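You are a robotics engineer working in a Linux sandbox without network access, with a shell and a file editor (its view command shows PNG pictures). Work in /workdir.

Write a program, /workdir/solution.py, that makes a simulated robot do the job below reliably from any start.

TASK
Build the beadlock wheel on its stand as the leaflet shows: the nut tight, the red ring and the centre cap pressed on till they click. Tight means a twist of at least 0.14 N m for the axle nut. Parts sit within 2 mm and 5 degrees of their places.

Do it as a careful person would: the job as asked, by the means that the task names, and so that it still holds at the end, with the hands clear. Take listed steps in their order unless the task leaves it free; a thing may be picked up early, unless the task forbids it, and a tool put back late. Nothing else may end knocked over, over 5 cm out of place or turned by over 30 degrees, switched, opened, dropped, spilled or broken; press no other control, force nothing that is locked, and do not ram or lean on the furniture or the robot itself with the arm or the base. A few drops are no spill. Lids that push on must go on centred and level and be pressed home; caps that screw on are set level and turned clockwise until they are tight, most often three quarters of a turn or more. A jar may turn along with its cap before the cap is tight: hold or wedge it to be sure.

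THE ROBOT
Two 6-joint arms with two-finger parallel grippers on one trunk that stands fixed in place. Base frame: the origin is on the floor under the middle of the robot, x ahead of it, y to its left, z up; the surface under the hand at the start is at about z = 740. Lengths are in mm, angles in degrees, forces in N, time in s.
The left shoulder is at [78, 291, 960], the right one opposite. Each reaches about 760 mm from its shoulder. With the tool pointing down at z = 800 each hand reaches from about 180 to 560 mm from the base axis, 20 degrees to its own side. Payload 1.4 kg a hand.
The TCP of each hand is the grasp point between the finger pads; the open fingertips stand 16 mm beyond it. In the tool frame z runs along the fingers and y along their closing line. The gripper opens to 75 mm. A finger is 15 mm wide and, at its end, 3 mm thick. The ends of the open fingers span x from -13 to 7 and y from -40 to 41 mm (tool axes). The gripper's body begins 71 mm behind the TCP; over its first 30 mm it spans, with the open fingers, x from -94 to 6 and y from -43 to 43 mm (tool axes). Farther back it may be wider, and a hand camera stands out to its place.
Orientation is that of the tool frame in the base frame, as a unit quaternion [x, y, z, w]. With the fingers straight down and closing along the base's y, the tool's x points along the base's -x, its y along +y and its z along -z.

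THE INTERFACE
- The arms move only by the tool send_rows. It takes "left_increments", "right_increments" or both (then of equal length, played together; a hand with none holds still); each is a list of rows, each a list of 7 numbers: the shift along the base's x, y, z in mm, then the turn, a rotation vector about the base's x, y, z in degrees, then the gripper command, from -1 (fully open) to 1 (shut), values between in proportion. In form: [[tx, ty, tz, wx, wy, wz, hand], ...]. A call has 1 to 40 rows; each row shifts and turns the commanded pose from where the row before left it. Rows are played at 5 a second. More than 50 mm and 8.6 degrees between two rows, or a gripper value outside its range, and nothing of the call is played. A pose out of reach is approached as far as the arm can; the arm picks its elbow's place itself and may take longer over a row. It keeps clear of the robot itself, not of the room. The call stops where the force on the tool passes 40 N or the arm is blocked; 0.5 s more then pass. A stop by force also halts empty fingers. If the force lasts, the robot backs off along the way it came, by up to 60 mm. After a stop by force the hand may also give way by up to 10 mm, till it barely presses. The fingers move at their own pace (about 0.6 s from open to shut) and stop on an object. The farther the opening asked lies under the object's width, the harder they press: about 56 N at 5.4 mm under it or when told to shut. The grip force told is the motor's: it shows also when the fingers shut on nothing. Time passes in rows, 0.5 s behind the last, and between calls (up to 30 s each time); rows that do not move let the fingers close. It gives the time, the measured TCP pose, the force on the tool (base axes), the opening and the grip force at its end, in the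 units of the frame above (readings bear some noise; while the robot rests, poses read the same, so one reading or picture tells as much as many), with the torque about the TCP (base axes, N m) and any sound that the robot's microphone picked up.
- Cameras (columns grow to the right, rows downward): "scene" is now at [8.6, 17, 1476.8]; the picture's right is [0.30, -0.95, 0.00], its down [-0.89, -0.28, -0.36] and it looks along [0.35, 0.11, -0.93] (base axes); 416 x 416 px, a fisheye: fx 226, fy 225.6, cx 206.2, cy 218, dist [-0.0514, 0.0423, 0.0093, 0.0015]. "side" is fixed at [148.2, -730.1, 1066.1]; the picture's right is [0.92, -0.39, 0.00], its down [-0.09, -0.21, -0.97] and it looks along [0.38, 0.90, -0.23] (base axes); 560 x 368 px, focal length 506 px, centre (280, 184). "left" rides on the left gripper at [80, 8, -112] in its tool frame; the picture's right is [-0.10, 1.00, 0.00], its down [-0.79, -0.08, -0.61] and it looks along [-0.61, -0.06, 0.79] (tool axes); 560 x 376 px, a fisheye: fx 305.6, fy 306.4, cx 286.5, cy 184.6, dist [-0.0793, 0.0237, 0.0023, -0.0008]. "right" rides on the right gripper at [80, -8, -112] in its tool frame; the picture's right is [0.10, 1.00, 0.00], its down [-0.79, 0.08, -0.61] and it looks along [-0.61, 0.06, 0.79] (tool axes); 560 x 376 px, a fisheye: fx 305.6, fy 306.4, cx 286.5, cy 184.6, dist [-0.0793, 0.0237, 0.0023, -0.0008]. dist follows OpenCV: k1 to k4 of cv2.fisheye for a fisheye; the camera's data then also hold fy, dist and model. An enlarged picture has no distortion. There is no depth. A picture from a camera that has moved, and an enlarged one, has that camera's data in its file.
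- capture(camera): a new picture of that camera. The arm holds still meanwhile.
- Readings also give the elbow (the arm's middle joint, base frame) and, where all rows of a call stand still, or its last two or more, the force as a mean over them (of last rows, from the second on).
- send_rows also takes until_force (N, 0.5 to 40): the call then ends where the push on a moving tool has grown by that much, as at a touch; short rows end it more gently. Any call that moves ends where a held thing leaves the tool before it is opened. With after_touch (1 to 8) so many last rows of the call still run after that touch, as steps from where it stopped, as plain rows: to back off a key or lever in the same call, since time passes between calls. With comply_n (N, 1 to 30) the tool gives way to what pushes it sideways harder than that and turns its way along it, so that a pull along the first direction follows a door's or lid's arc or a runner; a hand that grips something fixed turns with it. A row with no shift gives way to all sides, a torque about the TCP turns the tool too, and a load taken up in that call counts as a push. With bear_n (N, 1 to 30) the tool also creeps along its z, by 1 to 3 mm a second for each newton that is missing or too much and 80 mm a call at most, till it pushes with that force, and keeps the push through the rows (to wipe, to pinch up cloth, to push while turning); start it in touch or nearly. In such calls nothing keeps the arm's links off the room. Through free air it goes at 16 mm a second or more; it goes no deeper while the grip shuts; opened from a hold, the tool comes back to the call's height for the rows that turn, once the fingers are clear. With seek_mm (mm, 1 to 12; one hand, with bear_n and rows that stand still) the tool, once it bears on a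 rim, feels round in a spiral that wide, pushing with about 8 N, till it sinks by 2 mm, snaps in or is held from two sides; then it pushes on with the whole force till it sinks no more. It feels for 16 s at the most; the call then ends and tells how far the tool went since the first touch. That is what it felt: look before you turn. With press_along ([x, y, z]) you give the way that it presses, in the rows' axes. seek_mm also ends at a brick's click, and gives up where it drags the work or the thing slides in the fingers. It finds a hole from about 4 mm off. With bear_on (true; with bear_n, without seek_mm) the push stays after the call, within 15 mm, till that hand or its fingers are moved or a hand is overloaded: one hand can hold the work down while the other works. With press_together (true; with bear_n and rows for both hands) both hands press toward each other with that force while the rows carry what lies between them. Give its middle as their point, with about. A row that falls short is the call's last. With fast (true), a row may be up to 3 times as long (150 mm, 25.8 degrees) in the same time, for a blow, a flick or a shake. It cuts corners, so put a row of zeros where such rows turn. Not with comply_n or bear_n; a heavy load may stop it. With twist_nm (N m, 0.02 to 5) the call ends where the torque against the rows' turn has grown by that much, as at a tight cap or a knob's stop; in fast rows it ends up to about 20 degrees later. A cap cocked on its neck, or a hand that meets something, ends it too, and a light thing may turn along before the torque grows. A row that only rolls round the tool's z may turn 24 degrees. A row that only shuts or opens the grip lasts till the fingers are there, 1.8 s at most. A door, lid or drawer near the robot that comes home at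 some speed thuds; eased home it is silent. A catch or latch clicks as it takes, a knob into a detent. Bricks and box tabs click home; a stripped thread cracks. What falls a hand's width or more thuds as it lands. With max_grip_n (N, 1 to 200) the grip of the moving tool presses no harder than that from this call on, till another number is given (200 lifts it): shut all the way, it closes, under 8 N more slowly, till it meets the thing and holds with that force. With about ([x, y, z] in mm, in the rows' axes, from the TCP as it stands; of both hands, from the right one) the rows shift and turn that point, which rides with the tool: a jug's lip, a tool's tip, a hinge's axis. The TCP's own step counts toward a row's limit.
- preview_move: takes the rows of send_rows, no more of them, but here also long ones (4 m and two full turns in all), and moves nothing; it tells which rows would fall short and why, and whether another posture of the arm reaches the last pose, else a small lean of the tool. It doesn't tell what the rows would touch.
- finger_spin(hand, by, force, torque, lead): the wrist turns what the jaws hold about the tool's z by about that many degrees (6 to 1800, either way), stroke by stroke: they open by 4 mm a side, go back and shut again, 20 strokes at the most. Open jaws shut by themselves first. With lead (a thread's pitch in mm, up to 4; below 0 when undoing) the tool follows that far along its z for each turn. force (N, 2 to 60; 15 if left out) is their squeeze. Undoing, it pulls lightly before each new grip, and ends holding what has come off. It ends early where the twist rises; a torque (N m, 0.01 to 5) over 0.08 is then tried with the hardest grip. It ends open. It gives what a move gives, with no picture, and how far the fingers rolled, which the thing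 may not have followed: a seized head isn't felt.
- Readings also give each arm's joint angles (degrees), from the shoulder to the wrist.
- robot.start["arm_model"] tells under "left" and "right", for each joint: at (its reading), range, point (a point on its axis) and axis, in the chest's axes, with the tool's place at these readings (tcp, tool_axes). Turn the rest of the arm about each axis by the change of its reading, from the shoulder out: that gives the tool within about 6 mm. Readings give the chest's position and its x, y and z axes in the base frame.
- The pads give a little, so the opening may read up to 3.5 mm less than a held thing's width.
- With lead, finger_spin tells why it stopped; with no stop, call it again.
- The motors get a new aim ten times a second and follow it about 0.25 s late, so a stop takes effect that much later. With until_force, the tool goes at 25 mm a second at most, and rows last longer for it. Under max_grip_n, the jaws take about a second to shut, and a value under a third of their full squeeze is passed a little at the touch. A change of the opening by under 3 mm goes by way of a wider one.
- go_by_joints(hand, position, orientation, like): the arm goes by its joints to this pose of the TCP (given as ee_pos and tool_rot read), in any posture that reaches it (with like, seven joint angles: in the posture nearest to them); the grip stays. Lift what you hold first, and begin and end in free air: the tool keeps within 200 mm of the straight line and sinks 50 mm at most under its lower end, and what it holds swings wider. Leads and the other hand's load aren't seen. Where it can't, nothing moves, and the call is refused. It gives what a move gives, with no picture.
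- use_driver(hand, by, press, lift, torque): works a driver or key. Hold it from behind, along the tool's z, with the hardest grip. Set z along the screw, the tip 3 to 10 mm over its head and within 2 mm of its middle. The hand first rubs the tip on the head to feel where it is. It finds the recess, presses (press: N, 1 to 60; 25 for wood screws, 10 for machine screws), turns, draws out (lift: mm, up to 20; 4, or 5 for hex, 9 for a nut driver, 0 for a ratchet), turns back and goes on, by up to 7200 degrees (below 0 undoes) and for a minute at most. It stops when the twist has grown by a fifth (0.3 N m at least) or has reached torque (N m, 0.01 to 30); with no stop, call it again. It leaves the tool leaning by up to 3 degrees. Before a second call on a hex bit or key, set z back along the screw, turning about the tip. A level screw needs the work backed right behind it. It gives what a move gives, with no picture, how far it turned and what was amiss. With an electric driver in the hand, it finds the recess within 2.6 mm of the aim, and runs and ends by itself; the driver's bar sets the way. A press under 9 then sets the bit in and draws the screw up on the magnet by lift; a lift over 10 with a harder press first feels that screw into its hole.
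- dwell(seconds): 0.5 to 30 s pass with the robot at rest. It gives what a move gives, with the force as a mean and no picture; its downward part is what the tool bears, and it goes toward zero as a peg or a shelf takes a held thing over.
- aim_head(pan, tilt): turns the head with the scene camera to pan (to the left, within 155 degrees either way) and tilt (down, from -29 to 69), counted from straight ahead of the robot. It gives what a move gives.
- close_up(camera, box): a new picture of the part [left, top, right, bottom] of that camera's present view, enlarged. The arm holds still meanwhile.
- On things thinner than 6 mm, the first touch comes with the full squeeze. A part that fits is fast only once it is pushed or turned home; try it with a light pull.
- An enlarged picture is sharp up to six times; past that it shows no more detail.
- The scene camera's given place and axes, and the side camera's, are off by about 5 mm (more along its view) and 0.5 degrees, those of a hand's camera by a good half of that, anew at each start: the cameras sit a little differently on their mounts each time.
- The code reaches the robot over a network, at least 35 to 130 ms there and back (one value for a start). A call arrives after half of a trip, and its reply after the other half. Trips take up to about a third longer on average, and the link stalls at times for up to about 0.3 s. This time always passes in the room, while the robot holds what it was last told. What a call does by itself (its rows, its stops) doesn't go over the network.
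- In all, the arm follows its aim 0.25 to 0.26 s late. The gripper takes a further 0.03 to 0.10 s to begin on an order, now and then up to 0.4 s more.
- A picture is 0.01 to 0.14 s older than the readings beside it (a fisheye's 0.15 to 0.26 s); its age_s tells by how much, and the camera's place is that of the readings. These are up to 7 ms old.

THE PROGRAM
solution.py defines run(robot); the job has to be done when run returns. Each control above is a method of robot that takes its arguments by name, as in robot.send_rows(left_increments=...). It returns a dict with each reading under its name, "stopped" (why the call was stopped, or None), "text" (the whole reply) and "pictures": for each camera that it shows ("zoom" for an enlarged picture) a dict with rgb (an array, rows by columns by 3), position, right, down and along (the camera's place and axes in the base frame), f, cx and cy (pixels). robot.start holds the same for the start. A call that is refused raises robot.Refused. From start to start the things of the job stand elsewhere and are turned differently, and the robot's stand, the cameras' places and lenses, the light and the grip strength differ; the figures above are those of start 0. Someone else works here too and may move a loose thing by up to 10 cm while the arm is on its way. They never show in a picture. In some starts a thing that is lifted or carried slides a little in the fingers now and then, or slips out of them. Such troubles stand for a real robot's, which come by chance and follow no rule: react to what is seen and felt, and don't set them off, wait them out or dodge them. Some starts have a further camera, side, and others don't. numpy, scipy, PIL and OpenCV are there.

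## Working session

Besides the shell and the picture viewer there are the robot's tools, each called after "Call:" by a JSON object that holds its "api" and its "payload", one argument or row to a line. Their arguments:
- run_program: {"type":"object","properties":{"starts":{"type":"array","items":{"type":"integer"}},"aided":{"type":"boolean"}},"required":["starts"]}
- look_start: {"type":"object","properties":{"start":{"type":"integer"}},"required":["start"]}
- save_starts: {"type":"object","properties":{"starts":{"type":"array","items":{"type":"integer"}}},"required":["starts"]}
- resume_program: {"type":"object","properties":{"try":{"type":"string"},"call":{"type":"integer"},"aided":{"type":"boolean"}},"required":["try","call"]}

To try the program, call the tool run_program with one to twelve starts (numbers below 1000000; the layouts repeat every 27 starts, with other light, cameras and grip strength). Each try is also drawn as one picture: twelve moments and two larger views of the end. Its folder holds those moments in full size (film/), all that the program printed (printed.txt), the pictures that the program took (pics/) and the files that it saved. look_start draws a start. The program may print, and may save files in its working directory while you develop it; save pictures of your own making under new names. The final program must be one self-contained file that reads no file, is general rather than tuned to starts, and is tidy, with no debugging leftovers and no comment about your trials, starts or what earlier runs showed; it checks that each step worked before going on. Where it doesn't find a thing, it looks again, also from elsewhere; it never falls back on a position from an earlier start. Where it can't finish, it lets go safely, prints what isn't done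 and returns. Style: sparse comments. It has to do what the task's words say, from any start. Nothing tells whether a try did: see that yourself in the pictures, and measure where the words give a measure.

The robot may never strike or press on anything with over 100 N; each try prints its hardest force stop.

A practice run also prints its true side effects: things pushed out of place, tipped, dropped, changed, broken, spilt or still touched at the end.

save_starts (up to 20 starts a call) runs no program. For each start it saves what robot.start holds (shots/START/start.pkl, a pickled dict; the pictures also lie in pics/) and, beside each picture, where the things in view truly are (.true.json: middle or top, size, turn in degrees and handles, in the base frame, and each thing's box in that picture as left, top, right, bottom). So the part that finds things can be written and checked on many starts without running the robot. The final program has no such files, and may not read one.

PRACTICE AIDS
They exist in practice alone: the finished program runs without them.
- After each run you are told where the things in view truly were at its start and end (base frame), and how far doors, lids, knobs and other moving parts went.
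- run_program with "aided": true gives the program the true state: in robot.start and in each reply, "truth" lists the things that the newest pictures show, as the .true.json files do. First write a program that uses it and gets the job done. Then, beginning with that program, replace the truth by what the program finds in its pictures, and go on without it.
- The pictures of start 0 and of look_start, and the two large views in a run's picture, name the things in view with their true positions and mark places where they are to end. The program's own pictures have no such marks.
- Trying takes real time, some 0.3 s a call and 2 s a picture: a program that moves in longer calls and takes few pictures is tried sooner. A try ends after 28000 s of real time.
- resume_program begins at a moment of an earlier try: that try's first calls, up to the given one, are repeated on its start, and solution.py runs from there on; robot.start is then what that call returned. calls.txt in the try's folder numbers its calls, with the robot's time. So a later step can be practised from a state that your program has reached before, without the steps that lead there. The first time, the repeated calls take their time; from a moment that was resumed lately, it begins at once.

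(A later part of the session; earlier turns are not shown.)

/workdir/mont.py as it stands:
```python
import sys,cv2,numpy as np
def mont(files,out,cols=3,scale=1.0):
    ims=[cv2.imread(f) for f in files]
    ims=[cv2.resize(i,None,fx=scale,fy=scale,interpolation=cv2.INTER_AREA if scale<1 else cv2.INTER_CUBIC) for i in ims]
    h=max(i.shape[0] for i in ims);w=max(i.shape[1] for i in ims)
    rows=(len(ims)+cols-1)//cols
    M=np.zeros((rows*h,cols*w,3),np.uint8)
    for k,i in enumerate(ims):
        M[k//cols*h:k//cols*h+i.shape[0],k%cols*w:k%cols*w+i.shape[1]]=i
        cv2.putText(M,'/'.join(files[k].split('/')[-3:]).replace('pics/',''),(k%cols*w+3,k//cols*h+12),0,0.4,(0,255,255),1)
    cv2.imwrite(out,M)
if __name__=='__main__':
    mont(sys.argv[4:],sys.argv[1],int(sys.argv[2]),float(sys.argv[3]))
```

```bash
cd /workdir && grep -n "" runs/046_start143/log.txt | sed -n '/brass ring/,$p' | cut -c1-220 | head -70; python3 mont.py v/a.png 3 0.7 runs/046_start143/76_stand.png runs/046_start143/77_stand.png runs/046_start143/79_stand.png runs/046_start143/70_placed.png runs/046_start143/75_held.png runs/046_start143/89_stand.png
```

```text
241:===== brass ring 0.0 ('sim 269 real 398 cpu 44', {'aim_head': (2, 1), 'capture': (2, 2), 'close_up': (96, 145), 'send_rows': (106, 161)})
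242:plan 4.25 right [35.92 20.  ]
243:   fix [-0.38  0.49  1.44 -0.17 -0.1   0.22] 4 [0.36 0.39 0.4 ]
244:   locate [445.36 -22.27 740.  ] 0.0 0.62 True
245:plan 4.24 right [35.76 20.  ]
246:    lag [ 0.09 -0.01  0.3   0.25 -0.33  0.12] [-1  1  1 -1 -1 -1]
247:   fix [-0.46  1.12 -0.29  0.01  0.04 -0.05] 2 [0.26 0.29 0.33]
248:   locate [445.47 -22.16 740.  ] 0.0 0.59 True
249:above [-2.77 -1.31 -0.96 -0.09  0.58  0.16] 3.25
250:    lag [-0.01  0.03 -0.44  0.6  -0.43  0.07] [-1  1  1 -1 -1 -1]
251:   fix [-0.12  0.33  0.23 -0.03 -0.08  0.06] 1 [0.25 0.28 0.28]
252:   locate [445.71 -22.   740.  ] 0.0 0.55 True
253:above [-0.27  1.08  1.    0.22  0.47  0.03] 1.62
254:down [-1.58 -0.13 -1.56  0.13  0.59  0.  ] [1.3 0.  2.2]
255:gap 50.3 50.7 [-0.72 -0.72 -2.39  0.1   0.57 -0.11] [1.  0.2 0.3]
256:   fix [ 0.13 -0.96 -1.28 -0.02  0.1  -0.03] 5 [0.2  0.24 0.22]
257:   grip [-0.44  0.35  0.    0.07 -0.21 -0.01] 0.68
258:   hand [ 0.39  0.36 -0.6  -0.09 -0.04  0.05] 0.83 [ 0.43  0.36 -0.67 -0.05 -0.03  0.15] 0.83
259:      since grip [-0.25  0.32  0.01  0.1   0.03 -0.02]
260:STOPPED stopped in row 7 (right hand): the held thing left the tool; the commanded pose is now the measured one
261:MISHAP Slipped('a part slipped out of the right hand')
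262:RECOVER [562.35 -98.33 837.58] 0.0
263:   fix [-0.13  1.72 -0.13 -0.15 -0.05  0.13] 4 [0.34 0.46 0.29]
264:   fix [ 0.12  0.06 -0.09 -0.03 -0.01  0.01] 0 [0.16 0.25 0.21]
265:   still [ 0.04  0.07 -0.02 -0.   -0.   -0.01] 0.23 [-0.83 -0.77  0.16 -0.01  0.   -0.17] 0.28
266:   stand [ 0.04  0.07 -0.02 -0.   -0.   -0.01] 0.23 True
267:   fix [-0.04  0.04 -0.03 -0.02  0.   -0.  ] 0 [0.16 0.26 0.21]
268:   still [ 0.04  0.11 -0.02 -0.   -0.   -0.01] 0.23 [-0.83 -0.76  0.17 -0.01  0.   -0.17] 0.28
269:   stand [ 0.04  0.11 -0.02 -0.   -0.   -0.01] 0.23 True
270:MISHAP StandLost('the stand is not where it was')
271:RECOVER [ 565.64 -100.61  740.14] 74.7
272:   fix [-0.57  0.82 -0.76  0.12 -0.1  -0.14] 3 [0.34 0.43 0.29]
273:   fix [-0.24  0.41 -0.4  -0.06 -0.04  0.06] 1 [0.35 0.43 0.3 ]
274:find stand [ 12.48 -21.     0.    -0.    -0.     1.79] 0.26
275:   fix [ 0.17  0.34  0.96 -0.04 -0.08 -0.01] 2 [0.35 0.43 0.29]
276:   fix [ 0.08  0.01  0.04 -0.01  0.03 -0.  ] 0 [0.15 0.24 0.2 ]
277:   still [ 0.01  0.06 -0.03 -0.   -0.   -0.01] 0.22 [-0.82 -0.75  0.18 -0.01  0.   -0.15] 0.26
278:   stand [ 0.01  0.06 -0.03 -0.   -0.   -0.01] 0.22 True
279:   fix [ 0.01  0.04  0.   -0.01  0.   -0.  ] 0 [0.17 0.26 0.22]
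280:   still [-0.04  0.01 -0.04 -0.   -0.   -0.01] 0.23 [-0.78 -0.69  0.18 -0.01  0.   -0.17] 0.27
281:   stand [-0.04  0.01 -0.04 -0.   -0.   -0.01] 0.23 True
282:MISHAP StandLost('the stand is not where it was')
283:RECOVER [ 565.64 -100.61  740.14] 74.7
284:   fix [-0.1   0.39  0.02 -0.07 -0.1   0.1 ] 1 [0.34 0.41 0.28]
285:   fix [-0.13  0.38  0.09 -0.06 -0.08  0.04] 1 [0.35 0.44 0.29]
286:find stand [-45.63 -29.55   0.     0.     0.   -63.2 ] 0.26
287:   fix [-0.04  0.53 -0.51 -0.08 -0.02  0.07] 1 [0.34 0.42 0.29]
288:   fix [ 0.03 -0.14 -0.06 -0.01  0.01  0.01] 0 [0.16 0.23 0.21]
289:   still [ 0.06  0.09 -0.02 -0.   -0.   -0.01] 0.23 [-0.85 -0.76  0.16 -0.01  0.   -0.12] 0.27
290:   stand [ 0.06  0.09 -0.02 -0.   -0.   -0.01] 0.23 True
291:   fix [ 0.01  0.02 -0.01 -0.01 -0.01  0.  ] 0 [0.15 0.24 0.2 ]
292:   still [ 0.01  0.05 -0.03 -0.   -0.   -0.01] 0.22 [-0.82 -0.79  0.13 -0.01  0.   -0.16] 0.27
293:   stand [ 0.01  0.05 -0.03 -0.   -0.   -0.01] 0.22 True
294:MISHAP StandLost('the stand is not where it was')
295:RECOVER [ 565.64 -100.61  740.14] 74.7
296:   fix [-0.03  0.28 -0.11  0.07 -0.   -0.07] 1 [0.35 0.44 0.3 ]
297:   fix [ 0.01  0.37 -0.09 -0.02 -0.02  0.  ] 0 [0.34 0.44 0.28]
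298:find stand [-45.81 -29.58  -0.     0.     0.   -64.15] 0.28
299:   fix [-0.05 -0.16 -0.29  0.06 -0.02 -0.03] 0 [0.35 0.46 0.3 ]
300:   fix [ 0.05 -0.21 -0.01  0.01  0.03  0.  ] 0 [0.15 0.3  0.21]
301:   still [-0.03  0.03 -0.03 -0.   -0.   -0.01] 0.21 [-0.64  0.06  0.03 -0.    0.01  0.77] 0.23
302:   stand [-0.03  0.03 -0.03 -0.   -0.   -0.01] 0.21 True
303:   fix [ 0.1  -0.02 -0.01  0.   -0.    0.  ] 0 [0.15 0.28 0.21]
304:   still [-0.07 -0.03 -0.04 -0.   -0.    0.  ] 0.22 [-0.8  -0.76  0.17 -0.01  0.   -0.18] 0.26
305:   stand [-0.07 -0.03 -0.04 -0.   -0.    0.  ] 0.22 True
306:MISHAP StandLost('the stand is not where it was')
307:RECOVER [ 565.64 -100.61  740.14] 74.7
308:   fix [ 0.3  -0.57  0.16 -0.08 -0.01 -0.13] 3 [0.36 0.43 0.29]
309:   fix [ 0.17 -0.22 -0.02  0.   -0.01 -0.04] 0 [0.35 0.41 0.29]
310:find stand [-1.01 -5.64  0.    0.    0.   -4.21] 0.28
```

View /workdir/v/a.png

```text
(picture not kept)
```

```bash
cd /workdir && cat base.py grid.py model.py parts.py sight.py
```

```text
import contextlib
import copy
import itertools

import numpy as np
import cv2
from scipy.spatial.transform import Rotation as Rot

UP = np.array([0.0, 0.0, 1.0])
TABLE = 740.0


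def unit(v):
    return np.asarray(v, float) / np.linalg.norm(v)


def turn(vec_deg):
    return cv2.Rodrigues(np.radians(np.asarray(vec_deg, float)))[0]


def turn_of(matrix):
    return Rot.from_matrix(matrix).as_rotvec(degrees=True)


def tool_axes(heading, lean):
    """Fingers down, leaning out by `lean` toward `heading`, closing across it."""
    return turn([0, 0, heading]) @ turn([0, -lean, 0]) @ np.diag([-1.0, 1.0, -1.0])


class Pose:
    def __init__(self, p, R=None):
        self.p = np.array(p, float)
        self.R = np.eye(3) if R is None else np.array(R, float)

    def __matmul__(self, other):
        return Pose(self.p + self.R @ other.p, self.R @ other.R)

    def inv(self):
        return Pose(-self.R.T @ self.p, self.R.T)

    def at(self, pts):
        return np.asarray(pts, float) @ self.R.T + self.p

    def local(self, pts):
        return (np.asarray(pts, float) - self.p) @ self.R

    def shifted(self, d):
        return Pose(self.p + d, self.R)

    def turned(self, vec_deg, about):
        S = turn(vec_deg)
        return Pose(about + S @ (self.p - about), S @ self.R)

    def to(self, other):
        """The shift and the turn that lead to another pose."""
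        return np.r_[other.p - self.p, turn_of(other.R @ self.R.T)]

    def plus(self, step):
        return Pose(self.p + step[:3], turn(step[3:]) @ self.R)

    @property
    def tilt(self):
        return np.degrees(np.arccos(np.clip(self.R[2, 2], -1, 1)))

    @property
    def yaw(self):
        return np.degrees(np.arctan2(self.R[1, 0] - self.R[0, 1], self.R[0, 0] + self.R[1, 1]))


class Cam:
    def __init__(self, pic):
        self.rgb = pic.get("rgb")
        self.p = np.array(pic["position"], float)
        u, _, vt = np.linalg.svd(np.array([pic["right"], pic["down"], pic["along"]], float).T)
        self.R = u @ vt
        self.f = np.array([pic["f"], pic.get("fy", pic["f"])], float)
        self.c = np.array([pic["cx"], pic["cy"]], float)
        self.k = np.array(pic["dist"], float) if pic.get("model") == "fisheye" else None

    def pixels(self, pts):
        v = (np.asarray(pts, float) - self.p) @ self.R
        if self.k is None:
            return v[..., :2] / v[..., 2:] * self.f + self.c
        r = np.hypot(v[..., 0], v[..., 1]) + 1e-9
        t = np.arctan2(r, v[..., 2])
        t = t * (1 + sum(k * t ** (2 * i + 2) for i, k in enumerate(self.k)))
        return v[..., :2] * (t / r)[..., None] * self.f + self.c

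    def rays(self, uv):
        m = (np.asarray(uv, float) - self.c) / self.f
        if self.k is None:
            v = np.concatenate([m, np.ones_like(m[..., :1])], -1)
        else:
            ts = np.linspace(0, 1.4, 300)
            r = np.linalg.norm(m, axis=-1, keepdims=True) + 1e-9
            t = np.interp(r, ts * (1 + sum(k * ts ** (2 * i + 2) for i, k in enumerate(self.k))), ts)
            v = np.concatenate([m / r * np.sin(t), np.cos(t)], -1)
        return v / np.linalg.norm(v, axis=-1, keepdims=True) @ self.R.T

    def on_plane(self, uv, z):
        d = self.rays(uv)
        return self.p + d * ((z - self.p[2]) / np.minimum(d[..., 2:], -1e-3))

    def placed(self, pose):
        other = copy.copy(self)
        other.p, other.R = pose.p, pose.R
        return other

    @property
    def pose(self):
        return Pose(self.p, self.R)


class Kinematics:
    def __init__(self, model, chest):
        keep = [0, 1, 3, 4, 5, 6]
        self.q0 = np.array(model["at"], float)[keep]
        self.lim = np.array(model["range"], float)[keep]
        self.lim[2, 0] = 16
        self.pts = np.array(model["point"], float)[keep] + chest
        self.axes = np.array([unit(a) for a in np.array(model["axis"], float)[keep]])
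        self.tcp = np.array(model["tcp"], float) + chest
        u, _, vt = np.linalg.svd(np.array(model["tool_axes"], float).T)
        self.R0 = u @ vt

    def forward(self, q):
        """The tool's pose, and a point and the direction of each joint's axis."""
        R, t = np.eye(3), np.zeros(3)
        pts, axes = [], []
        for a, p, d in zip(self.axes, self.pts, np.radians(q - self.q0)):
            pts.append(R @ p + t)
            axes.append(R @ a)
            S = cv2.Rodrigues(a * d)[0]
            t = R @ (p - S @ p) + t
            R = R @ S
        return Pose(R @ self.tcp + t, R @ self.R0), np.array(pts), np.array(axes)

    def inverse(self, goal, q):
        q, last = np.array(q, float), np.inf
        for i in range(50):
            now, pts, axes = self.forward(q)
            e = np.r_[goal.p - now.p, 200 * cv2.Rodrigues(goal.R @ now.R.T)[0].ravel()]
            miss = np.linalg.norm(e)
            if miss < 0.02:
                return q
            if i > 8 and miss > 0.98 * last:
                break
            last = miss
            J = np.c_[np.cross(axes, now.p - pts), 200 * axes].T
            dq = np.degrees(np.linalg.solve(J.T @ J + 30 * np.eye(6), J.T @ e))
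            q = np.clip(q + dq * min(1, 30 / np.abs(dq).max()), *self.lim.T)
        return None


PITCH = 20.0


def ridge_points(cam, sigma=1.0):
    """Sub-pixel points of thin pale lines on a grey-blue ground: their rays and the normals of their planes of sight."""
    rgb = cam.rgb.astype(np.float32)
    g = cv2.GaussianBlur(np.log(rgb.mean(2) + 12), (0, 0), sigma)
    gy, gx = np.gradient(g)
    gxy, gxx = np.gradient(gx)
    gyy = np.gradient(gy, axis=0)
    half = np.hypot((gxx - gyy) / 2, gxy)
    low, high = (gxx + gyy) / 2 - half, (gxx + gyy) / 2 + half
    soft = cv2.GaussianBlur(g, (0, 0), 1.5)
    sy, sx = np.gradient(soft)
    sxy, sxx = np.gradient(sx)
    syy = np.gradient(sy, axis=0)
    a, b = cv2.GaussianBlur((sxx - syy) * half, (0, 0), 2), cv2.GaussianBlur(2 * sxy * half, (0, 0), 2)
    ang = 0.5 * np.arctan2(b, a) + np.pi / 2
    nx, ny = np.cos(ang), np.sin(ang)
    t = -(gx * nx + gy * ny) / np.minimum(low, -1e-6)
    ground = (cv2.medianBlur(cam.rgb, 9).astype(np.float32) + 1) * np.exp(-cam.tint).astype(np.float32)
    spread = cv2.morphologyEx(np.log(ground.mean(2) + 12), cv2.MORPH_GRADIENT, np.ones((9, 9), np.uint8))
    ok = (np.abs(t) < 0.55) & (low < -0.0035) & (np.abs(high) < -0.6 * low) & (spread < 0.3)
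    ok &= (ground[..., 2] > 1.03 * ground[..., 0]) & (ground[..., 2] < 1.45 * ground[..., 0]) & (ground.mean(2) > 22)
    ok[:4] = ok[-4:] = ok[:, :4] = ok[:, -4:] = False
    _, labels, stats, _ = cv2.connectedComponentsWithStats(ok.astype(np.uint8))
    ok &= (np.maximum(stats[:, 2], stats[:, 3]) >= 7)[labels]
    v, u = np.nonzero(ok)
    uv = np.c_[u + t[ok] * nx[ok], v + t[ok] * ny[ok]]
    along = np.c_[-ny[ok], nx[ok]]
    rays = cam.rays(uv) @ cam.R
    normals = np.cross(rays, cam.rays(uv + along) @ cam.R)
    return rays, normals / np.linalg.norm(normals, axis=1, keepdims=True), uv


def grid_pose(cam, mat, covered, loose=8.0):
    """The camera's pose by the mat's grid, good up to whole squares, and its covariance."""
    rays, normals, uv = ridge_points(cam)
    p, R = mat.local(cam.p), mat.R.T @ cam.R
    keep = ((rays @ R.T)[:, 2] < -0.2) & ~covered[uv[:, 1].astype(int), uv[:, 0].astype(int)]
    rays, normals = rays[keep], normals[keep]
    if len(rays) < 200:
        return None
    for width in np.radians([loose, loose, 6, 5, 4, 3, 3, 2.5, 2.5, 2, 2, 2]):
        n, d = normals @ R.T, rays @ R.T
        off = np.abs(n[:, :2]) / np.sqrt(1 - d[:, :2] ** 2 + 1e-6)
        axis = off.argmin(1)
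        w = np.exp(-0.5 * (off.min(1) / width) ** 2)
        e = np.eye(3)[axis]
        J = np.cross(n, e)
        step = np.linalg.solve((J.T * w) @ J + 2 * np.eye(3), -(J.T * w) @ (n * e).sum(1))
        R = turn(np.degrees(step)) @ R
    keep = off.min(1) < np.radians(9)
    rays, across = rays[keep], 1 - axis[keep]
    idx = np.arange(len(rays))
    if min((across == 0).sum(), (across == 1).sum()) < 60:
        return None
    best = (-1,)
    pick = idx[:: max(1, len(idx) // 1200)]
    heights = p[2] + np.arange(-16, 16.1, 0.8)
    for tilt in itertools.product((-1.2, -0.6, 0, 0.6, 1.2), (-1.2, -0.6, 0, 0.6, 1.2), (-0.6, 0, 0.6)):
        d = rays[pick] @ (turn(tilt) @ R).T
        s = d[np.arange(len(pick)), across[pick]] / -d[:, 2]
        waves = np.exp(2j * np.pi / PITCH * np.outer(heights, s).astype(np.float32))
        sums = np.stack([waves[:, across[pick] == k].sum(1) for k in (0, 1)], 1)
        i = np.abs(sums).sum(1).argmax()
        if np.abs(sums[i]).sum() > best[0]:
            best = (np.abs(sums[i]).sum(), tilt, heights[i], -np.angle(sums[i]) / (2 * np.pi) * PITCH)
    R = turn(best[1]) @ R
    p = np.r_[p[:2] + (best[3] - p[:2] + PITCH / 2) % PITCH - PITCH / 2, best[2]]
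    e = np.eye(3)[across]
    for width in (5, 4, 3, 2, 1.5, 1.2, 1, 0.8, 0.7, 0.6, 0.6):
        d = rays @ R.T
        reach = p[2] / -d[:, 2]
        s = p[across] + reach * d[idx, across]
        res = (s + PITCH / 2) % PITCH - PITCH / 2
        slope = e - np.outer(d[idx, across] / d[:, 2], UP)
        size = reach * np.linalg.norm(slope, axis=1) / cam.f[0]
        J = np.c_[slope, np.cross(d, slope) * reach[:, None]] / size[:, None]
        res = res / size
        w = np.exp(-0.5 * (res / width) ** 2) * (size < 2.5)
        H = (J.T * w) @ J + 1e-3 * np.eye(6)
        step = np.linalg.solve(H, -(J.T * w) @ res)
        p, R = p + step[:3], turn(np.degrees(step[3:])) @ R
    good = (np.abs(res) < 0.8) & (size < 2.5)
    if good.sum() < max(150, 0.45 * (size < 2.5).sum()):
        return None
    p[:2] -= np.round((p - mat.local(cam.p))[:2] / PITCH) * PITCH
    axes = np.kron(np.diag([1, np.degrees(1)]), mat.R)
    return mat @ Pose(p, R), 4 * axes @ np.linalg.inv(H) @ axes.T


def circle(r, z, centre=(0, 0), gap=1.2):
    a = np.linspace(0, 2 * np.pi, int(np.clip(2 * np.pi * r / gap, 20, 110)), endpoint=False)
    return np.c_[centre[0] + r * np.cos(a), centre[1] + r * np.sin(a), np.full(len(a), z), -np.sin(a), np.cos(a), 0 * a]


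def segment(a, b, gap=1.0):
    a, b = np.array(a, float), np.array(b, float)
    n = max(2, int(np.linalg.norm(b - a) / gap))
    t = (np.arange(n) + 0.5) / n
    return np.c_[a + np.outer(t, b - a), np.tile(unit(b - a), (n, 1))]


def hex_corners(flats, z):
    a = np.radians(np.arange(6) * 60)
    return np.c_[flats / np.sqrt(3) * np.cos(a), flats / np.sqrt(3) * np.sin(a), np.full(6, z)]


def hexagon(flats, z, gap=0.6):
    c = hex_corners(flats, z)
    return np.vstack([segment(c[i - 1], c[i], gap) for i in range(6)])


def six_holes(pitch_r, r, z, phase):
    return np.vstack([circle(r, z, pitch_r * np.array([np.cos(a), np.sin(a)])) for a in np.radians(np.arange(6) * 60 + phase)])


class Shape:
    """A turned part: its section (r, z), the circles and walls that show as edges, and edges that turn with it."""

    def __init__(self, section, rings, walls=(), marks=None, sixfold=False, hex_above=None):
        self.section = np.array(section, float)
        self.radius, self.height = self.section.max(0)
        self.rings, self.walls, self.sixfold, self.hex_above = rings, walls, sixfold, hex_above
        self.marks = np.zeros((0, 6)) if marks is None else marks
        self.solid = np.zeros((int(self.height * 5) + 8, int(self.radius * 5) + 8), np.uint8)
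        cv2.fillPoly(self.solid, [np.round((self.section + [0, 0.6]) * 5 * 16).astype(np.int32)], 1, shift=4)
        self.solid = cv2.erode(self.solid, np.ones((3, 3), np.uint8)).astype(bool)

    def inside(self, pts):
        r, z = np.hypot(pts[..., 0], pts[..., 1]), pts[..., 2]
        if self.hex_above is not None:
            x, y = np.abs(pts[..., 0]), np.abs(pts[..., 1])
            r = np.where((z > self.hex_above) & (r > 5), np.maximum(y, 0.866 * x + 0.5 * y), r)
        i = np.clip(z * 5 + 3.5, 0, self.solid.shape[0] - 1).astype(int)
        return self.solid[i, np.minimum(r * 5 + 0.5, self.solid.shape[1] - 1).astype(int)]

    def hides(self, pose, pts, eye):
        a, e = pose.local(pts), pose.local(eye)
        d = e - a
        d /= np.linalg.norm(d, axis=1, keepdims=True)
        mid = np.array([0, 0, self.height / 2]) - a
        along = (mid * d).sum(1)
        span = self.radius ** 2 + self.height ** 2 / 4 - (mid * mid).sum(1) + along ** 2
        near = np.nonzero(span > 0)[0]
        half = np.sqrt(span[near])
        lo, hi = np.maximum(along[near] - half, 0.4), np.maximum(along[near] + half, 0.4)
        t = lo[:, None] + (hi - lo)[:, None] * np.linspace(0, 1, 70) ** 1.5
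        out = np.zeros(len(a), bool)
        out[near] = self.inside(a[near, None] + t[..., None] * d[near, None]).any(1)
        return out

    def edges(self, pose, eye, marks=True):
        out = [circle(r, z) for r, z in self.rings]
        e = pose.local(eye)
        for (r0, z0), (r1, z1) in self.walls:
            reach = r0 + (r1 - r0) / (z1 - z0) * (e[2] - z0)
            if abs(reach) < np.hypot(e[0], e[1]):
                for side in (-1, 1):
                    a = np.arctan2(e[1], e[0]) + side * np.arccos(reach / np.hypot(e[0], e[1]))
                    out.append(segment([r0 * np.cos(a), r0 * np.sin(a), z0], [r1 * np.cos(a), r1 * np.sin(a), z1], 0.8))
        out = np.vstack(out + [self.marks] * marks)
        return pose.at(out[:, :3]), out[:, 3:] @ pose.R.T


class Group:
    """Parts that stand on one another, seen as one body; only the first one's marks are used."""

    def __init__(self, members):
        self.members, self.height, self.sixfold, self.marks = members, 100, False, members[0][0].marks

    def edges(self, pose, eye, marks=True):
        found = [shape.edges(pose @ at, eye, i == 0) for i, (shape, at) in enumerate(self.members)]
        return tuple(np.vstack(column) for column in zip(*found))

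    def hides(self, pose, pts, eye):
        return np.any([shape.hides(pose @ at, pts, eye) for shape, at in self.members], axis=0)


class Picture(Cam):
    """A picture with its colour gradients and the logarithm of its camera's colour cast."""

    def __init__(self, pic, tint=np.zeros(3)):
        super().__init__(pic)
        g = cv2.GaussianBlur(np.log(self.rgb.astype(np.float32) + 12), (0, 0), 0.9)
        self.gx, self.gy = cv2.Sobel(g, -1, 1, 0, scale=1 / 8), cv2.Sobel(g, -1, 0, 1, scale=1 / 8)
        self.hand, self.tint = None, tint

    def sample(self, image, uv):
        uv = uv.astype(np.float32)
        return cv2.remap(image, uv[..., 0], uv[..., 1], cv2.INTER_LINEAR, borderMode=cv2.BORDER_REPLICATE)

    def mark_fingers(self, mount, gap):
        mask, cam = np.zeros(self.rgb.shape[:2], np.uint8), self.placed(mount)
        for side in (-1, 1):
            corners = [[(x, side * (gap / 2 + y), z) for x in xs for y in (0, t)] for z, *xs, t in FINGER]
            for a, b in zip(corners, corners[1:]):
                cv2.fillConvexPoly(mask, cv2.convexHull(cam.pixels(a + b).round().astype(np.int32)), 1)
        self.hand = mount.inv(), gap, cv2.dilate(mask, np.ones((7, 7), np.uint8))
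< truncated lines 355-358 >
... np.zeros(len(pts), bool)
        tool, gap, mask = self.hand
        aside = np.abs((self.pose @ tool).local(pts)[:, 1])
        return (mask[uv[:, 1].astype(int), uv[:, 0].astype(int)] > 0) & ((aside > gap / 2 - 0.6) | (gap < 12))

    def within(self, uv, margin=3):
        return ((uv > margin) & (uv < np.array(self.rgb.shape[1::-1]) - 1 - margin)).all(-1)

    def in_view(self, pts):
        uv = self.pixels(pts)
        ok = self.within(uv) & ((pts - self.p) @ self.R[:, 2] > 5)
        ok[ok] = ~self.behind_fingers(pts[ok], uv[ok])
        return uv, ok

    def shows(self, shape, pose):
        return self.in_view(shape.edges(pose, self.p)[0])[1].mean() > 0.7

    def colour(self, pts):
        uv, ok = self.in_view(pts)
        return np.median(np.log(self.sample(self.rgb, uv[ok, None])[:, 0] + 6.0), 0) - self.tint if ok.mean() > 0.3 else None

    def balance(self, pts, hue):
        """Finds the colour cast by points of a known hue, and gives it."""
        seen = self.colour(pts)
        if seen is not None:
            self.tint = self.tint + seen - hue - (seen - hue).mean()
        return self.tint

    def visible(self, shape, pose, others=(), marks=True):
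        pts, dirs = shape.edges(pose, self.p, marks)
        uv, ok = self.in_view(pts)
        for body, where in [(shape, pose), *others]:
            ok[ok] = ~body.hides(where, pts[ok], self.p)
        t = self.pixels(pts[ok] + 0.05 * dirs[ok]) - uv[ok]
        t /= np.linalg.norm(t, axis=1, keepdims=True) + 1e-12
        return pts[ok], uv[ok], np.c_[-t[:, 1], t[:, 0]]

    def crossings(self, uv, normal, span):
        """The four best edges met along each normal: their offsets in pixels and their clearness."""
        s = np.arange(-span, span + 0.1, 0.5)
        at = uv[:, None] + s[:, None] * normal[:, None]
        gx, gy = self.sample(self.gx, at), self.sample(self.gy, at)
        nx, ny = normal[:, 0, None, None], normal[:, 1, None, None]
        m = np.linalg.norm(gx * nx + gy * ny, axis=2)
        aside = np.linalg.norm(gy * nx - gx * ny, axis=2)
        a, b, c = m[:, :-2], m[:, 1:-1], m[:, 2:]
        clear = np.maximum(b - 2 * aside[:, 1:-1], 0) * ((b > a) & (b >= c))
        clear = clear ** 2 / (clear ** 2 + 0.03 ** 2) * (0.7 + 0.3 * np.tanh(b / 0.15))
        offset = s[1:-1] + 0.25 * (a - c) / np.minimum(a - 2 * b + c, -1e-6) * (clear > 0)
        top = np.argsort(-clear * (1 - 0.5 * np.abs(s[1:-1]) / span), axis=1)[:, :4]
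        return np.take_along_axis(offset, top, 1), np.take_along_axis(clear, top, 1)

    def edge_maps(self):
        """Twelve maps at half size, one for each way that an edge may run."""
        if not hasattr(self, "maps"):
            xx, yy, xy = ((a * b).sum(2) for a, b in ((self.gx, self.gx), (self.gy, self.gy), (self.gx, self.gy)))
            xx, yy, xy = (cv2.GaussianBlur(v, (0, 0), 0.8) for v in (xx, yy, xy))
            power = np.hypot(xx - yy, 2 * xy)
            ang = 0.5 * np.arctan2(2 * xy, xx - yy)
            clear = power / (power + 0.03 ** 2) * (0.7 + 0.3 * np.tanh(np.sqrt(power) / 0.15))
            self.maps = []
            for k in range(12):
                m = (clear * np.exp(6 * (np.cos(2 * (ang - k * np.pi / 12)) - 1))).astype(np.float32)
                m = cv2.resize(cv2.GaussianBlur(m, (0, 0), 1.0), None, fx=0.5, fy=0.5, interpolation=cv2.INTER_AREA)
                self.maps.append(m - 0.7 * cv2.blur(m, (21, 21)))
        return self.maps

    def slides(self, uv, normal, reach, count=3):
        """The shifts in pixels, at most `reach`, that lay an outline best on the picture's edges, with their merits."""
        n = int(min(reach / 2, 140)) + 1
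        maps = [np.pad(m, n) for m in self.edge_maps()]
        total = np.zeros((2 * n + 1, 2 * n + 1), np.float32)
        ways = np.round(np.arctan2(normal[:, 1], normal[:, 0]) / np.pi * 12).astype(int) % 12
        for (u, v), k in zip(np.round((uv - 0.5) / 2).astype(int), ways):
            total += maps[k][v:v + 2 * n + 1, u:u + 2 * n + 1]
        g = np.arange(-n, n + 1)
        total[np.hypot(*np.meshgrid(g, g)) > n] = -1e9
        v, u = np.nonzero((total == cv2.dilate(total, np.ones((5, 5), np.uint8))) & (total > -1e8))
        order = np.argsort(-total[v, u])[:count]
        return [(2.0 * np.array([u[i] - n, v[i] - n]), total[v[i], u[i]] / len(uv)) for i in order]


COARSE_TO_FINE = ((5, 4, 3), (3, 2.2, 1.6), (1.4, 1.0, 0.8, 0.8))


def refine(pic, shape, pose, doubt, others=(), marks=True, prior=None, frame=np.eye(3), widths=COARSE_TO_FINE[1:]):
    """Fits a pose to the edges; `doubt` is the freedom in mm and degrees about `frame`. Gives the pose and a score."""
    prior = prior or pose
    middle = [0, 0, shape.height / 2]
    scale = np.maximum(np.array(doubt, float), 1e-4)
    axes = np.kron(np.eye(2), frame) * scale
    score = 0.0
    for stage in widths:
        pts, uv, normal = pic.visible(shape, pose, others, marks)
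        if len(pts) < 20:
            return pose, 0.0
        offset, clear = pic.crossings(uv, normal, 3 * stage[0])
        centre = pose.at(middle)
        move = np.stack([((pic.pixels(pts + 0.05 * e) - uv) * normal).sum(1) / 0.05 for e in np.eye(3)], 1)
        J = np.c_[move, np.radians(np.cross(pts - centre, move))] @ axes
        away = np.linalg.solve(axes, np.r_[centre - prior.at(middle), turn_of(pose.R @ prior.R.T)])
        x = np.zeros(6)
        for width in np.repeat(stage, 3):
            res = offset - (J @ x)[:, None]
            like = clear * np.exp(-0.5 * (res / width) ** 2)
            w = like / (like.sum(1, keepdims=True) + 0.25) / (width ** 2 * 6)
            x += np.linalg.solve((J.T * w.sum(1)) @ J + np.eye(6), J.T @ (w * res).sum(1) - away - x)
        step = axes @ x
        pose = pose.turned(step[3:], centre).shifted(step[:3])
        score = (clear * np.exp(-0.5 * (offset - (J @ x)[:, None]) ** 2)).max(1).mean()
    return pose, float(score)


def best_yaw(pic, shape, pose, others=(), angles=np.arange(0, 60, 3)):
    """Turns a part about its axis till its hexagon and holes lie on edges."""
    only = copy.copy(shape)
    only.rings, only.walls = [], []
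    best = (-1, pose)
    for a in angles:
        trial = pose @ Pose([0, 0, 0], turn([0, 0, a]))
        _, uv, normal = pic.visible(only, trial, others)
        if len(uv) > 10:
            offset, clear = pic.crossings(uv, normal, 5)
            best = max(best, ((clear * np.exp(-0.5 * (offset / 1.5) ** 2)).max(1).mean(), trial), key=lambda b: b[0])
    return best[1]


def find_upright(pic, shape, pose, reach, others=(), count=3):
    """Looks for an upright part within `reach` mm of a pose, at that pose's height."""
    best = (pose, 0.0)
    for _ in range(2):
        middle = pose.at([0, 0, shape.height / 2])
        px = pic.f[0] / np.linalg.norm(middle - pic.p)
        _, uv, normal = pic.visible(shape, pose, others, marks=not shape.sixfold)
        if len(uv) < 20:
            return best
        for shift, _ in pic.slides(uv, normal, reach * px, count):
            trial = pose.shifted(pic.on_plane(pic.pixels(middle) + shift, middle[2]) - middle)
            if shape.sixfold:
                trial = best_yaw(pic, shape, refine(pic, shape, trial, [5, 5, 0, 0, 0, 0], others, marks=False)[0], others)
            trial, score = refine(pic, shape, trial, [5, 5, 0, 0, 0, 10 * (len(shape.marks) > 0)], others)
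            best = max(best, (trial, score), key=lambda b: b[1])
        if np.linalg.norm(best[0].p - pose.p) < 4:
            break
        pose, reach, count = best[0], 5, 2
    return best


def fit_near(pic, shape, poses, prior, doubt, others=(), reach=0.0, frame=np.eye(3)):
    """The best fit from several first guesses, each slid across the view by up to `reach` mm."""
    starts = []
    for pose in poses:
        _, uv, normal = pic.visible(shape, pose, others)
        px = pic.f[0] / np.linalg.norm(pose.at([0, 0, shape.height / 2]) - pic.p)
        if len(uv) > 20:
            starts += [(merit, pose.shifted(pic.R @ np.r_[shift / px, 0])) for shift, merit in pic.slides(uv, normal, reach * px, 2)]
    starts = [poses[0]] + [pose for _, pose in sorted(starts, key=lambda start: -start[0])[:1 + (len(poses) > 1) * 3]]
    fits = [refine(pic, shape, pose, doubt, others, prior=prior, frame=frame, widths=COARSE_TO_FINE) for pose in starts]
    return max(fits, key=lambda fit: fit[1])


def upright_edges(flats, z0, z1):
    return np.vstack([segment(c, c + [0, 0, z1 - z0]) for c in hex_corners(flats, z0)])


def plate_edges(x, y, z):
    return np.vstack([segment([s * x, 6 - y, z], [s * x, y - 6, z], 3) for s in (-1, 1)]
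                     + [segment([6 - x, s * y, z], [x - 6, s * y, z], 3) for s in (-1, 1)])


HUB = Shape([(3.3, 0), (11, 0), (11, 2.5), (7, 2.5), (7, 35.5), (3.3, 35.5)],
            [(11.1, 0.1), (10.8, 2.3), (3.5, 35.5)], [((11, 0), (11, 2.3))],
            np.vstack([hexagon(13.5, 35.3), hexagon(14, 2.7), upright_edges(14, 3, 35)]), sixfold=True, hex_above=2.5)
BACK = Shape([(7.5, 0), (28, 0), (28, 4), (25.6, 4), (25.6, 9), (23.9, 11), (21.9, 11), (21.9, 13.5), (20.4, 15), (7.5, 15)],
             [(28, 0.3), (28, 3.8), (25.6, 9), (23.9, 11), (21.9, 13.5), (20.4, 15)], [((28, 0), (28, 4))],
             np.vstack([hexagon(14.4, 15), six_holes(14, 3.5, 15, 30)]), sixfold=True)
TYRE = Shape([(25.8, 3), (38, 0), (49, 5), (53, 14), (53, 30), (49, 39), (38, 44), (25.8, 41)], [(25.8, 41), (25.8, 3)])
BRASS = Shape([(22.2, 0), (25.35, 0), (25.35, 26), (22.2, 26)],
              [(25.3, 0.7), (25.3, 25.1), (22.2, 25.1), (22.2, 0.7)], [((25.35, 0.7), (25.35, 25))])
FRONT = Shape([(7.5, 0), (20.4, 0), (21.9, 1.5), (21.9, 12), (25.6, 14), (25.6, 17), (28, 17), (28, 21), (21.7, 21), (21.7, 23.9),
               (20.6, 25), (19.4, 25), (18.3, 18), (7.5, 18)],
              [(21.9, 1.5), (25.6, 14), (28, 17.3), (27.8, 20.4), (21.7, 23.9), (19.4, 25), (18.3, 18)], [((21.9, 1.5), (21.9, 11))],
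              np.vstack([hexagon(14.4, 18), six_holes(14, 3.5, 18, 30)]), sixfold=True)
NUT = Shape([(3, 0), (10, 0), (10, 11.2), (9.2, 12), (6, 12), (6, 15.9), (4.9, 17), (3, 17)],
            [(9.8, 0.6), (9.6, 11.6), (6, 15.9), (3.4, 17)], [((9.9, 0.6), (9.9, 11.2)), ((6, 12), (6, 15.9))])
RING = Shape([(22.3, 0), (29, 0), (29, 6.2), (28.2, 7), (23.1, 7), (22.3, 6.2)],
             [(29, 0.8), (29, 6.2), (22.3, 6.2), (22.3, 0.8)], [((29, 0.8), (29, 6.2))])
CAP = Shape([(0, 0), (9.5, 0), (9.5, 8.7), (7.4, 11), (0, 11)], [(9.5, 0.3), (9.5, 8.7), (7.4, 11)], [((9.5, 0.3), (9.5, 8.7))])
AXLE = Shape([(0, 12), (9, 12), (9, 24.5), (3, 25), (3, 71.6), (1.7, 73), (0, 73)],
             [(9, 12.5), (8.8, 24.5), (1.8, 72.8)], [((9, 13), (9, 24.3)), ((3, 25), (3, 71.5))])
STAND = Shape(AXLE.section, AXLE.rings, AXLE.walls, np.vstack([plate_edges(52.95, 59.8, 12), plate_edges(54.4, 61.35, 11.45)]))

FINGER_OUTLINE = np.array([(8.6, 6.2, -16.4), (8.3, 5.7, -13.3), (5.55, 2.8, 14.5), (5.4, 1.9, 15.8), (5.55, 0, 14.5),
                           (-3.2, 0, 15), (-6.7, 0, 13.3), (-17.7, 0, 0.8)])
FINGER = np.array([(15.5, -6, 5.5, 2.5), (13, -8, 5.6, 3), (1, -17.7, 7, 4.5), (-14, -28, 8.4, 6), (-28, -36, 9.7, 12),
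                   (-42, -44, 11.5, 18), (-50, -55, 12, 22), (-71, -94, 12, 22)])  # z, x from, x to, thickness

NAMES = {HUB: "hub", BACK: "back rim half", TYRE: "tyre", BRASS: "brass ring", FRONT: "front rim half",
         NUT: "nut", RING: "red ring", CAP: "cap"}
SKINS = {HUB: [(5.2, 35.5), (2, 26), (2, 15)], BACK: [(9.5, 15), (19, 15)], TYRE: [(33, 43), (44, 42)], BRASS: [(23.8, 26)],
         FRONT: [(25, 21), (9.5, 18)], NUT: [(8, 12), (7, 8)], RING: [(23.8, 7), (27.6, 7)], CAP: [(4, 11)], STAND: [(30, 12), (45, 12)]}


def has_colour(pic, shape, pose):
    own = pic.colour(pose.at(np.vstack([circle(r, z, gap=6)[:, :3] for r, z in SKINS[shape]])))
    ground = pic.colour(pose.at(circle(90 if shape is STAND else max(shape.radius + 12, 32), 0, gap=6)[:, :3]))
    if own is None or ground is None:
        return False
    red, blue, bright = own[0] - own[1], own[2] - own[1], own.mean() - ground.mean()
    plain = abs(red) < 0.25 and abs(blue) < 0.25
    return {STAND: blue - red > 0.1 and bright < -0.1, NUT: red < -0.35 and blue > 0.3, RING: red > 0.7,
            BRASS: blue < -0.45 and 0 < red < 0.55, HUB: plain and bright > -0.7, FRONT: plain and bright > -0.6
            }.get(shape, plain and bright < -0.3)


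def grid_heading(pics):
    """The way that the mat's lines run, up to quarter turns."""
    places, along = [], []
    for pic in pics:
        _, normals, uv = ridge_points(pic)
        places.append(pic.on_plane(uv, TABLE))
        along.append(np.cross(normals @ pic.R.T, UP))
    places, along = np.vstack(places), np.vstack(along)
    along /= np.linalg.norm(along, axis=1, keepdims=True)

    def order(heading):
        return np.prod([abs(np.exp(2j * np.pi / PITCH * places[np.abs(along @ e) < 0.25] @ e).sum())
                        for e in turn([0, 0, heading]).T[:2]])

    return max(np.arange(-50, 40, 0.25), key=order)


def search(pics, shape, centre, reach, room=None, yaws=(0,)):
    """The best match for an upright part within `reach` of `centre`, where the room has space for it: pose and score."""
    peaks = []
    for pic, yaw in itertools.product(pics, yaws):
        stride = 0.13 * np.linalg.norm(centre - pic.p)
        steps = np.arange(-np.round(reach / stride), np.round(reach / stride) + 1) * stride
        for dx, dy in itertools.product(steps, steps):
            pose = Pose([centre[0] + dx, centre[1] + dy, TABLE], turn([0, 0, yaw]))
            middle = pose.at([0, 0, min(shape.height / 2, 15)])
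            depth = (middle - pic.p) @ pic.R[:, 2]
            if np.hypot(dx, dy) > reach + stride / 2 or depth < 60 or not pic.within(pic.pixels(middle), 12):
                continue
            _, uv, normal = pic.visible(shape, pose, marks=shape in (STAND, HUB))
            if len(uv) < 40:
                continue
            for shift, merit in pic.slides(uv, normal, 0.8 * stride * pic.f[0] / depth, 3):
                trial = pose.shifted(pic.on_plane(pic.pixels(middle) + shift, middle[2]) - middle)
                if np.linalg.norm((trial.p - centre)[:2]) < reach and (room is None or room.may_hold(shape, trial.p)):
                    peaks.append((merit, pic, trial))
    peaks = [(merit * (1 + has_colour(pic, shape, trial)), pic, trial)
             for merit, pic, trial in sorted(peaks, key=lambda peak: -peak[0])[:80] if pic.shows(shape, trial)]
    best, tried = (None, 0.0), []
    for _, pic, trial in sorted(peaks, key=lambda peak: -peak[0]):
        if len(tried) < (8 if shape is HUB else 5) and not any(pic is a and np.linalg.norm(b.to(trial)) < 6 for a, b in tried):
            tried.append((pic, trial))
            pose, score = find_upright(pic, shape, trial, 6, count=2)
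            if room is None or room.may_hold(shape, pose.p):
                best = max(best, (pose, score * (1 + has_colour(pic, shape, pose)) / 2), key=lambda fit: fit[1])
    return best
```

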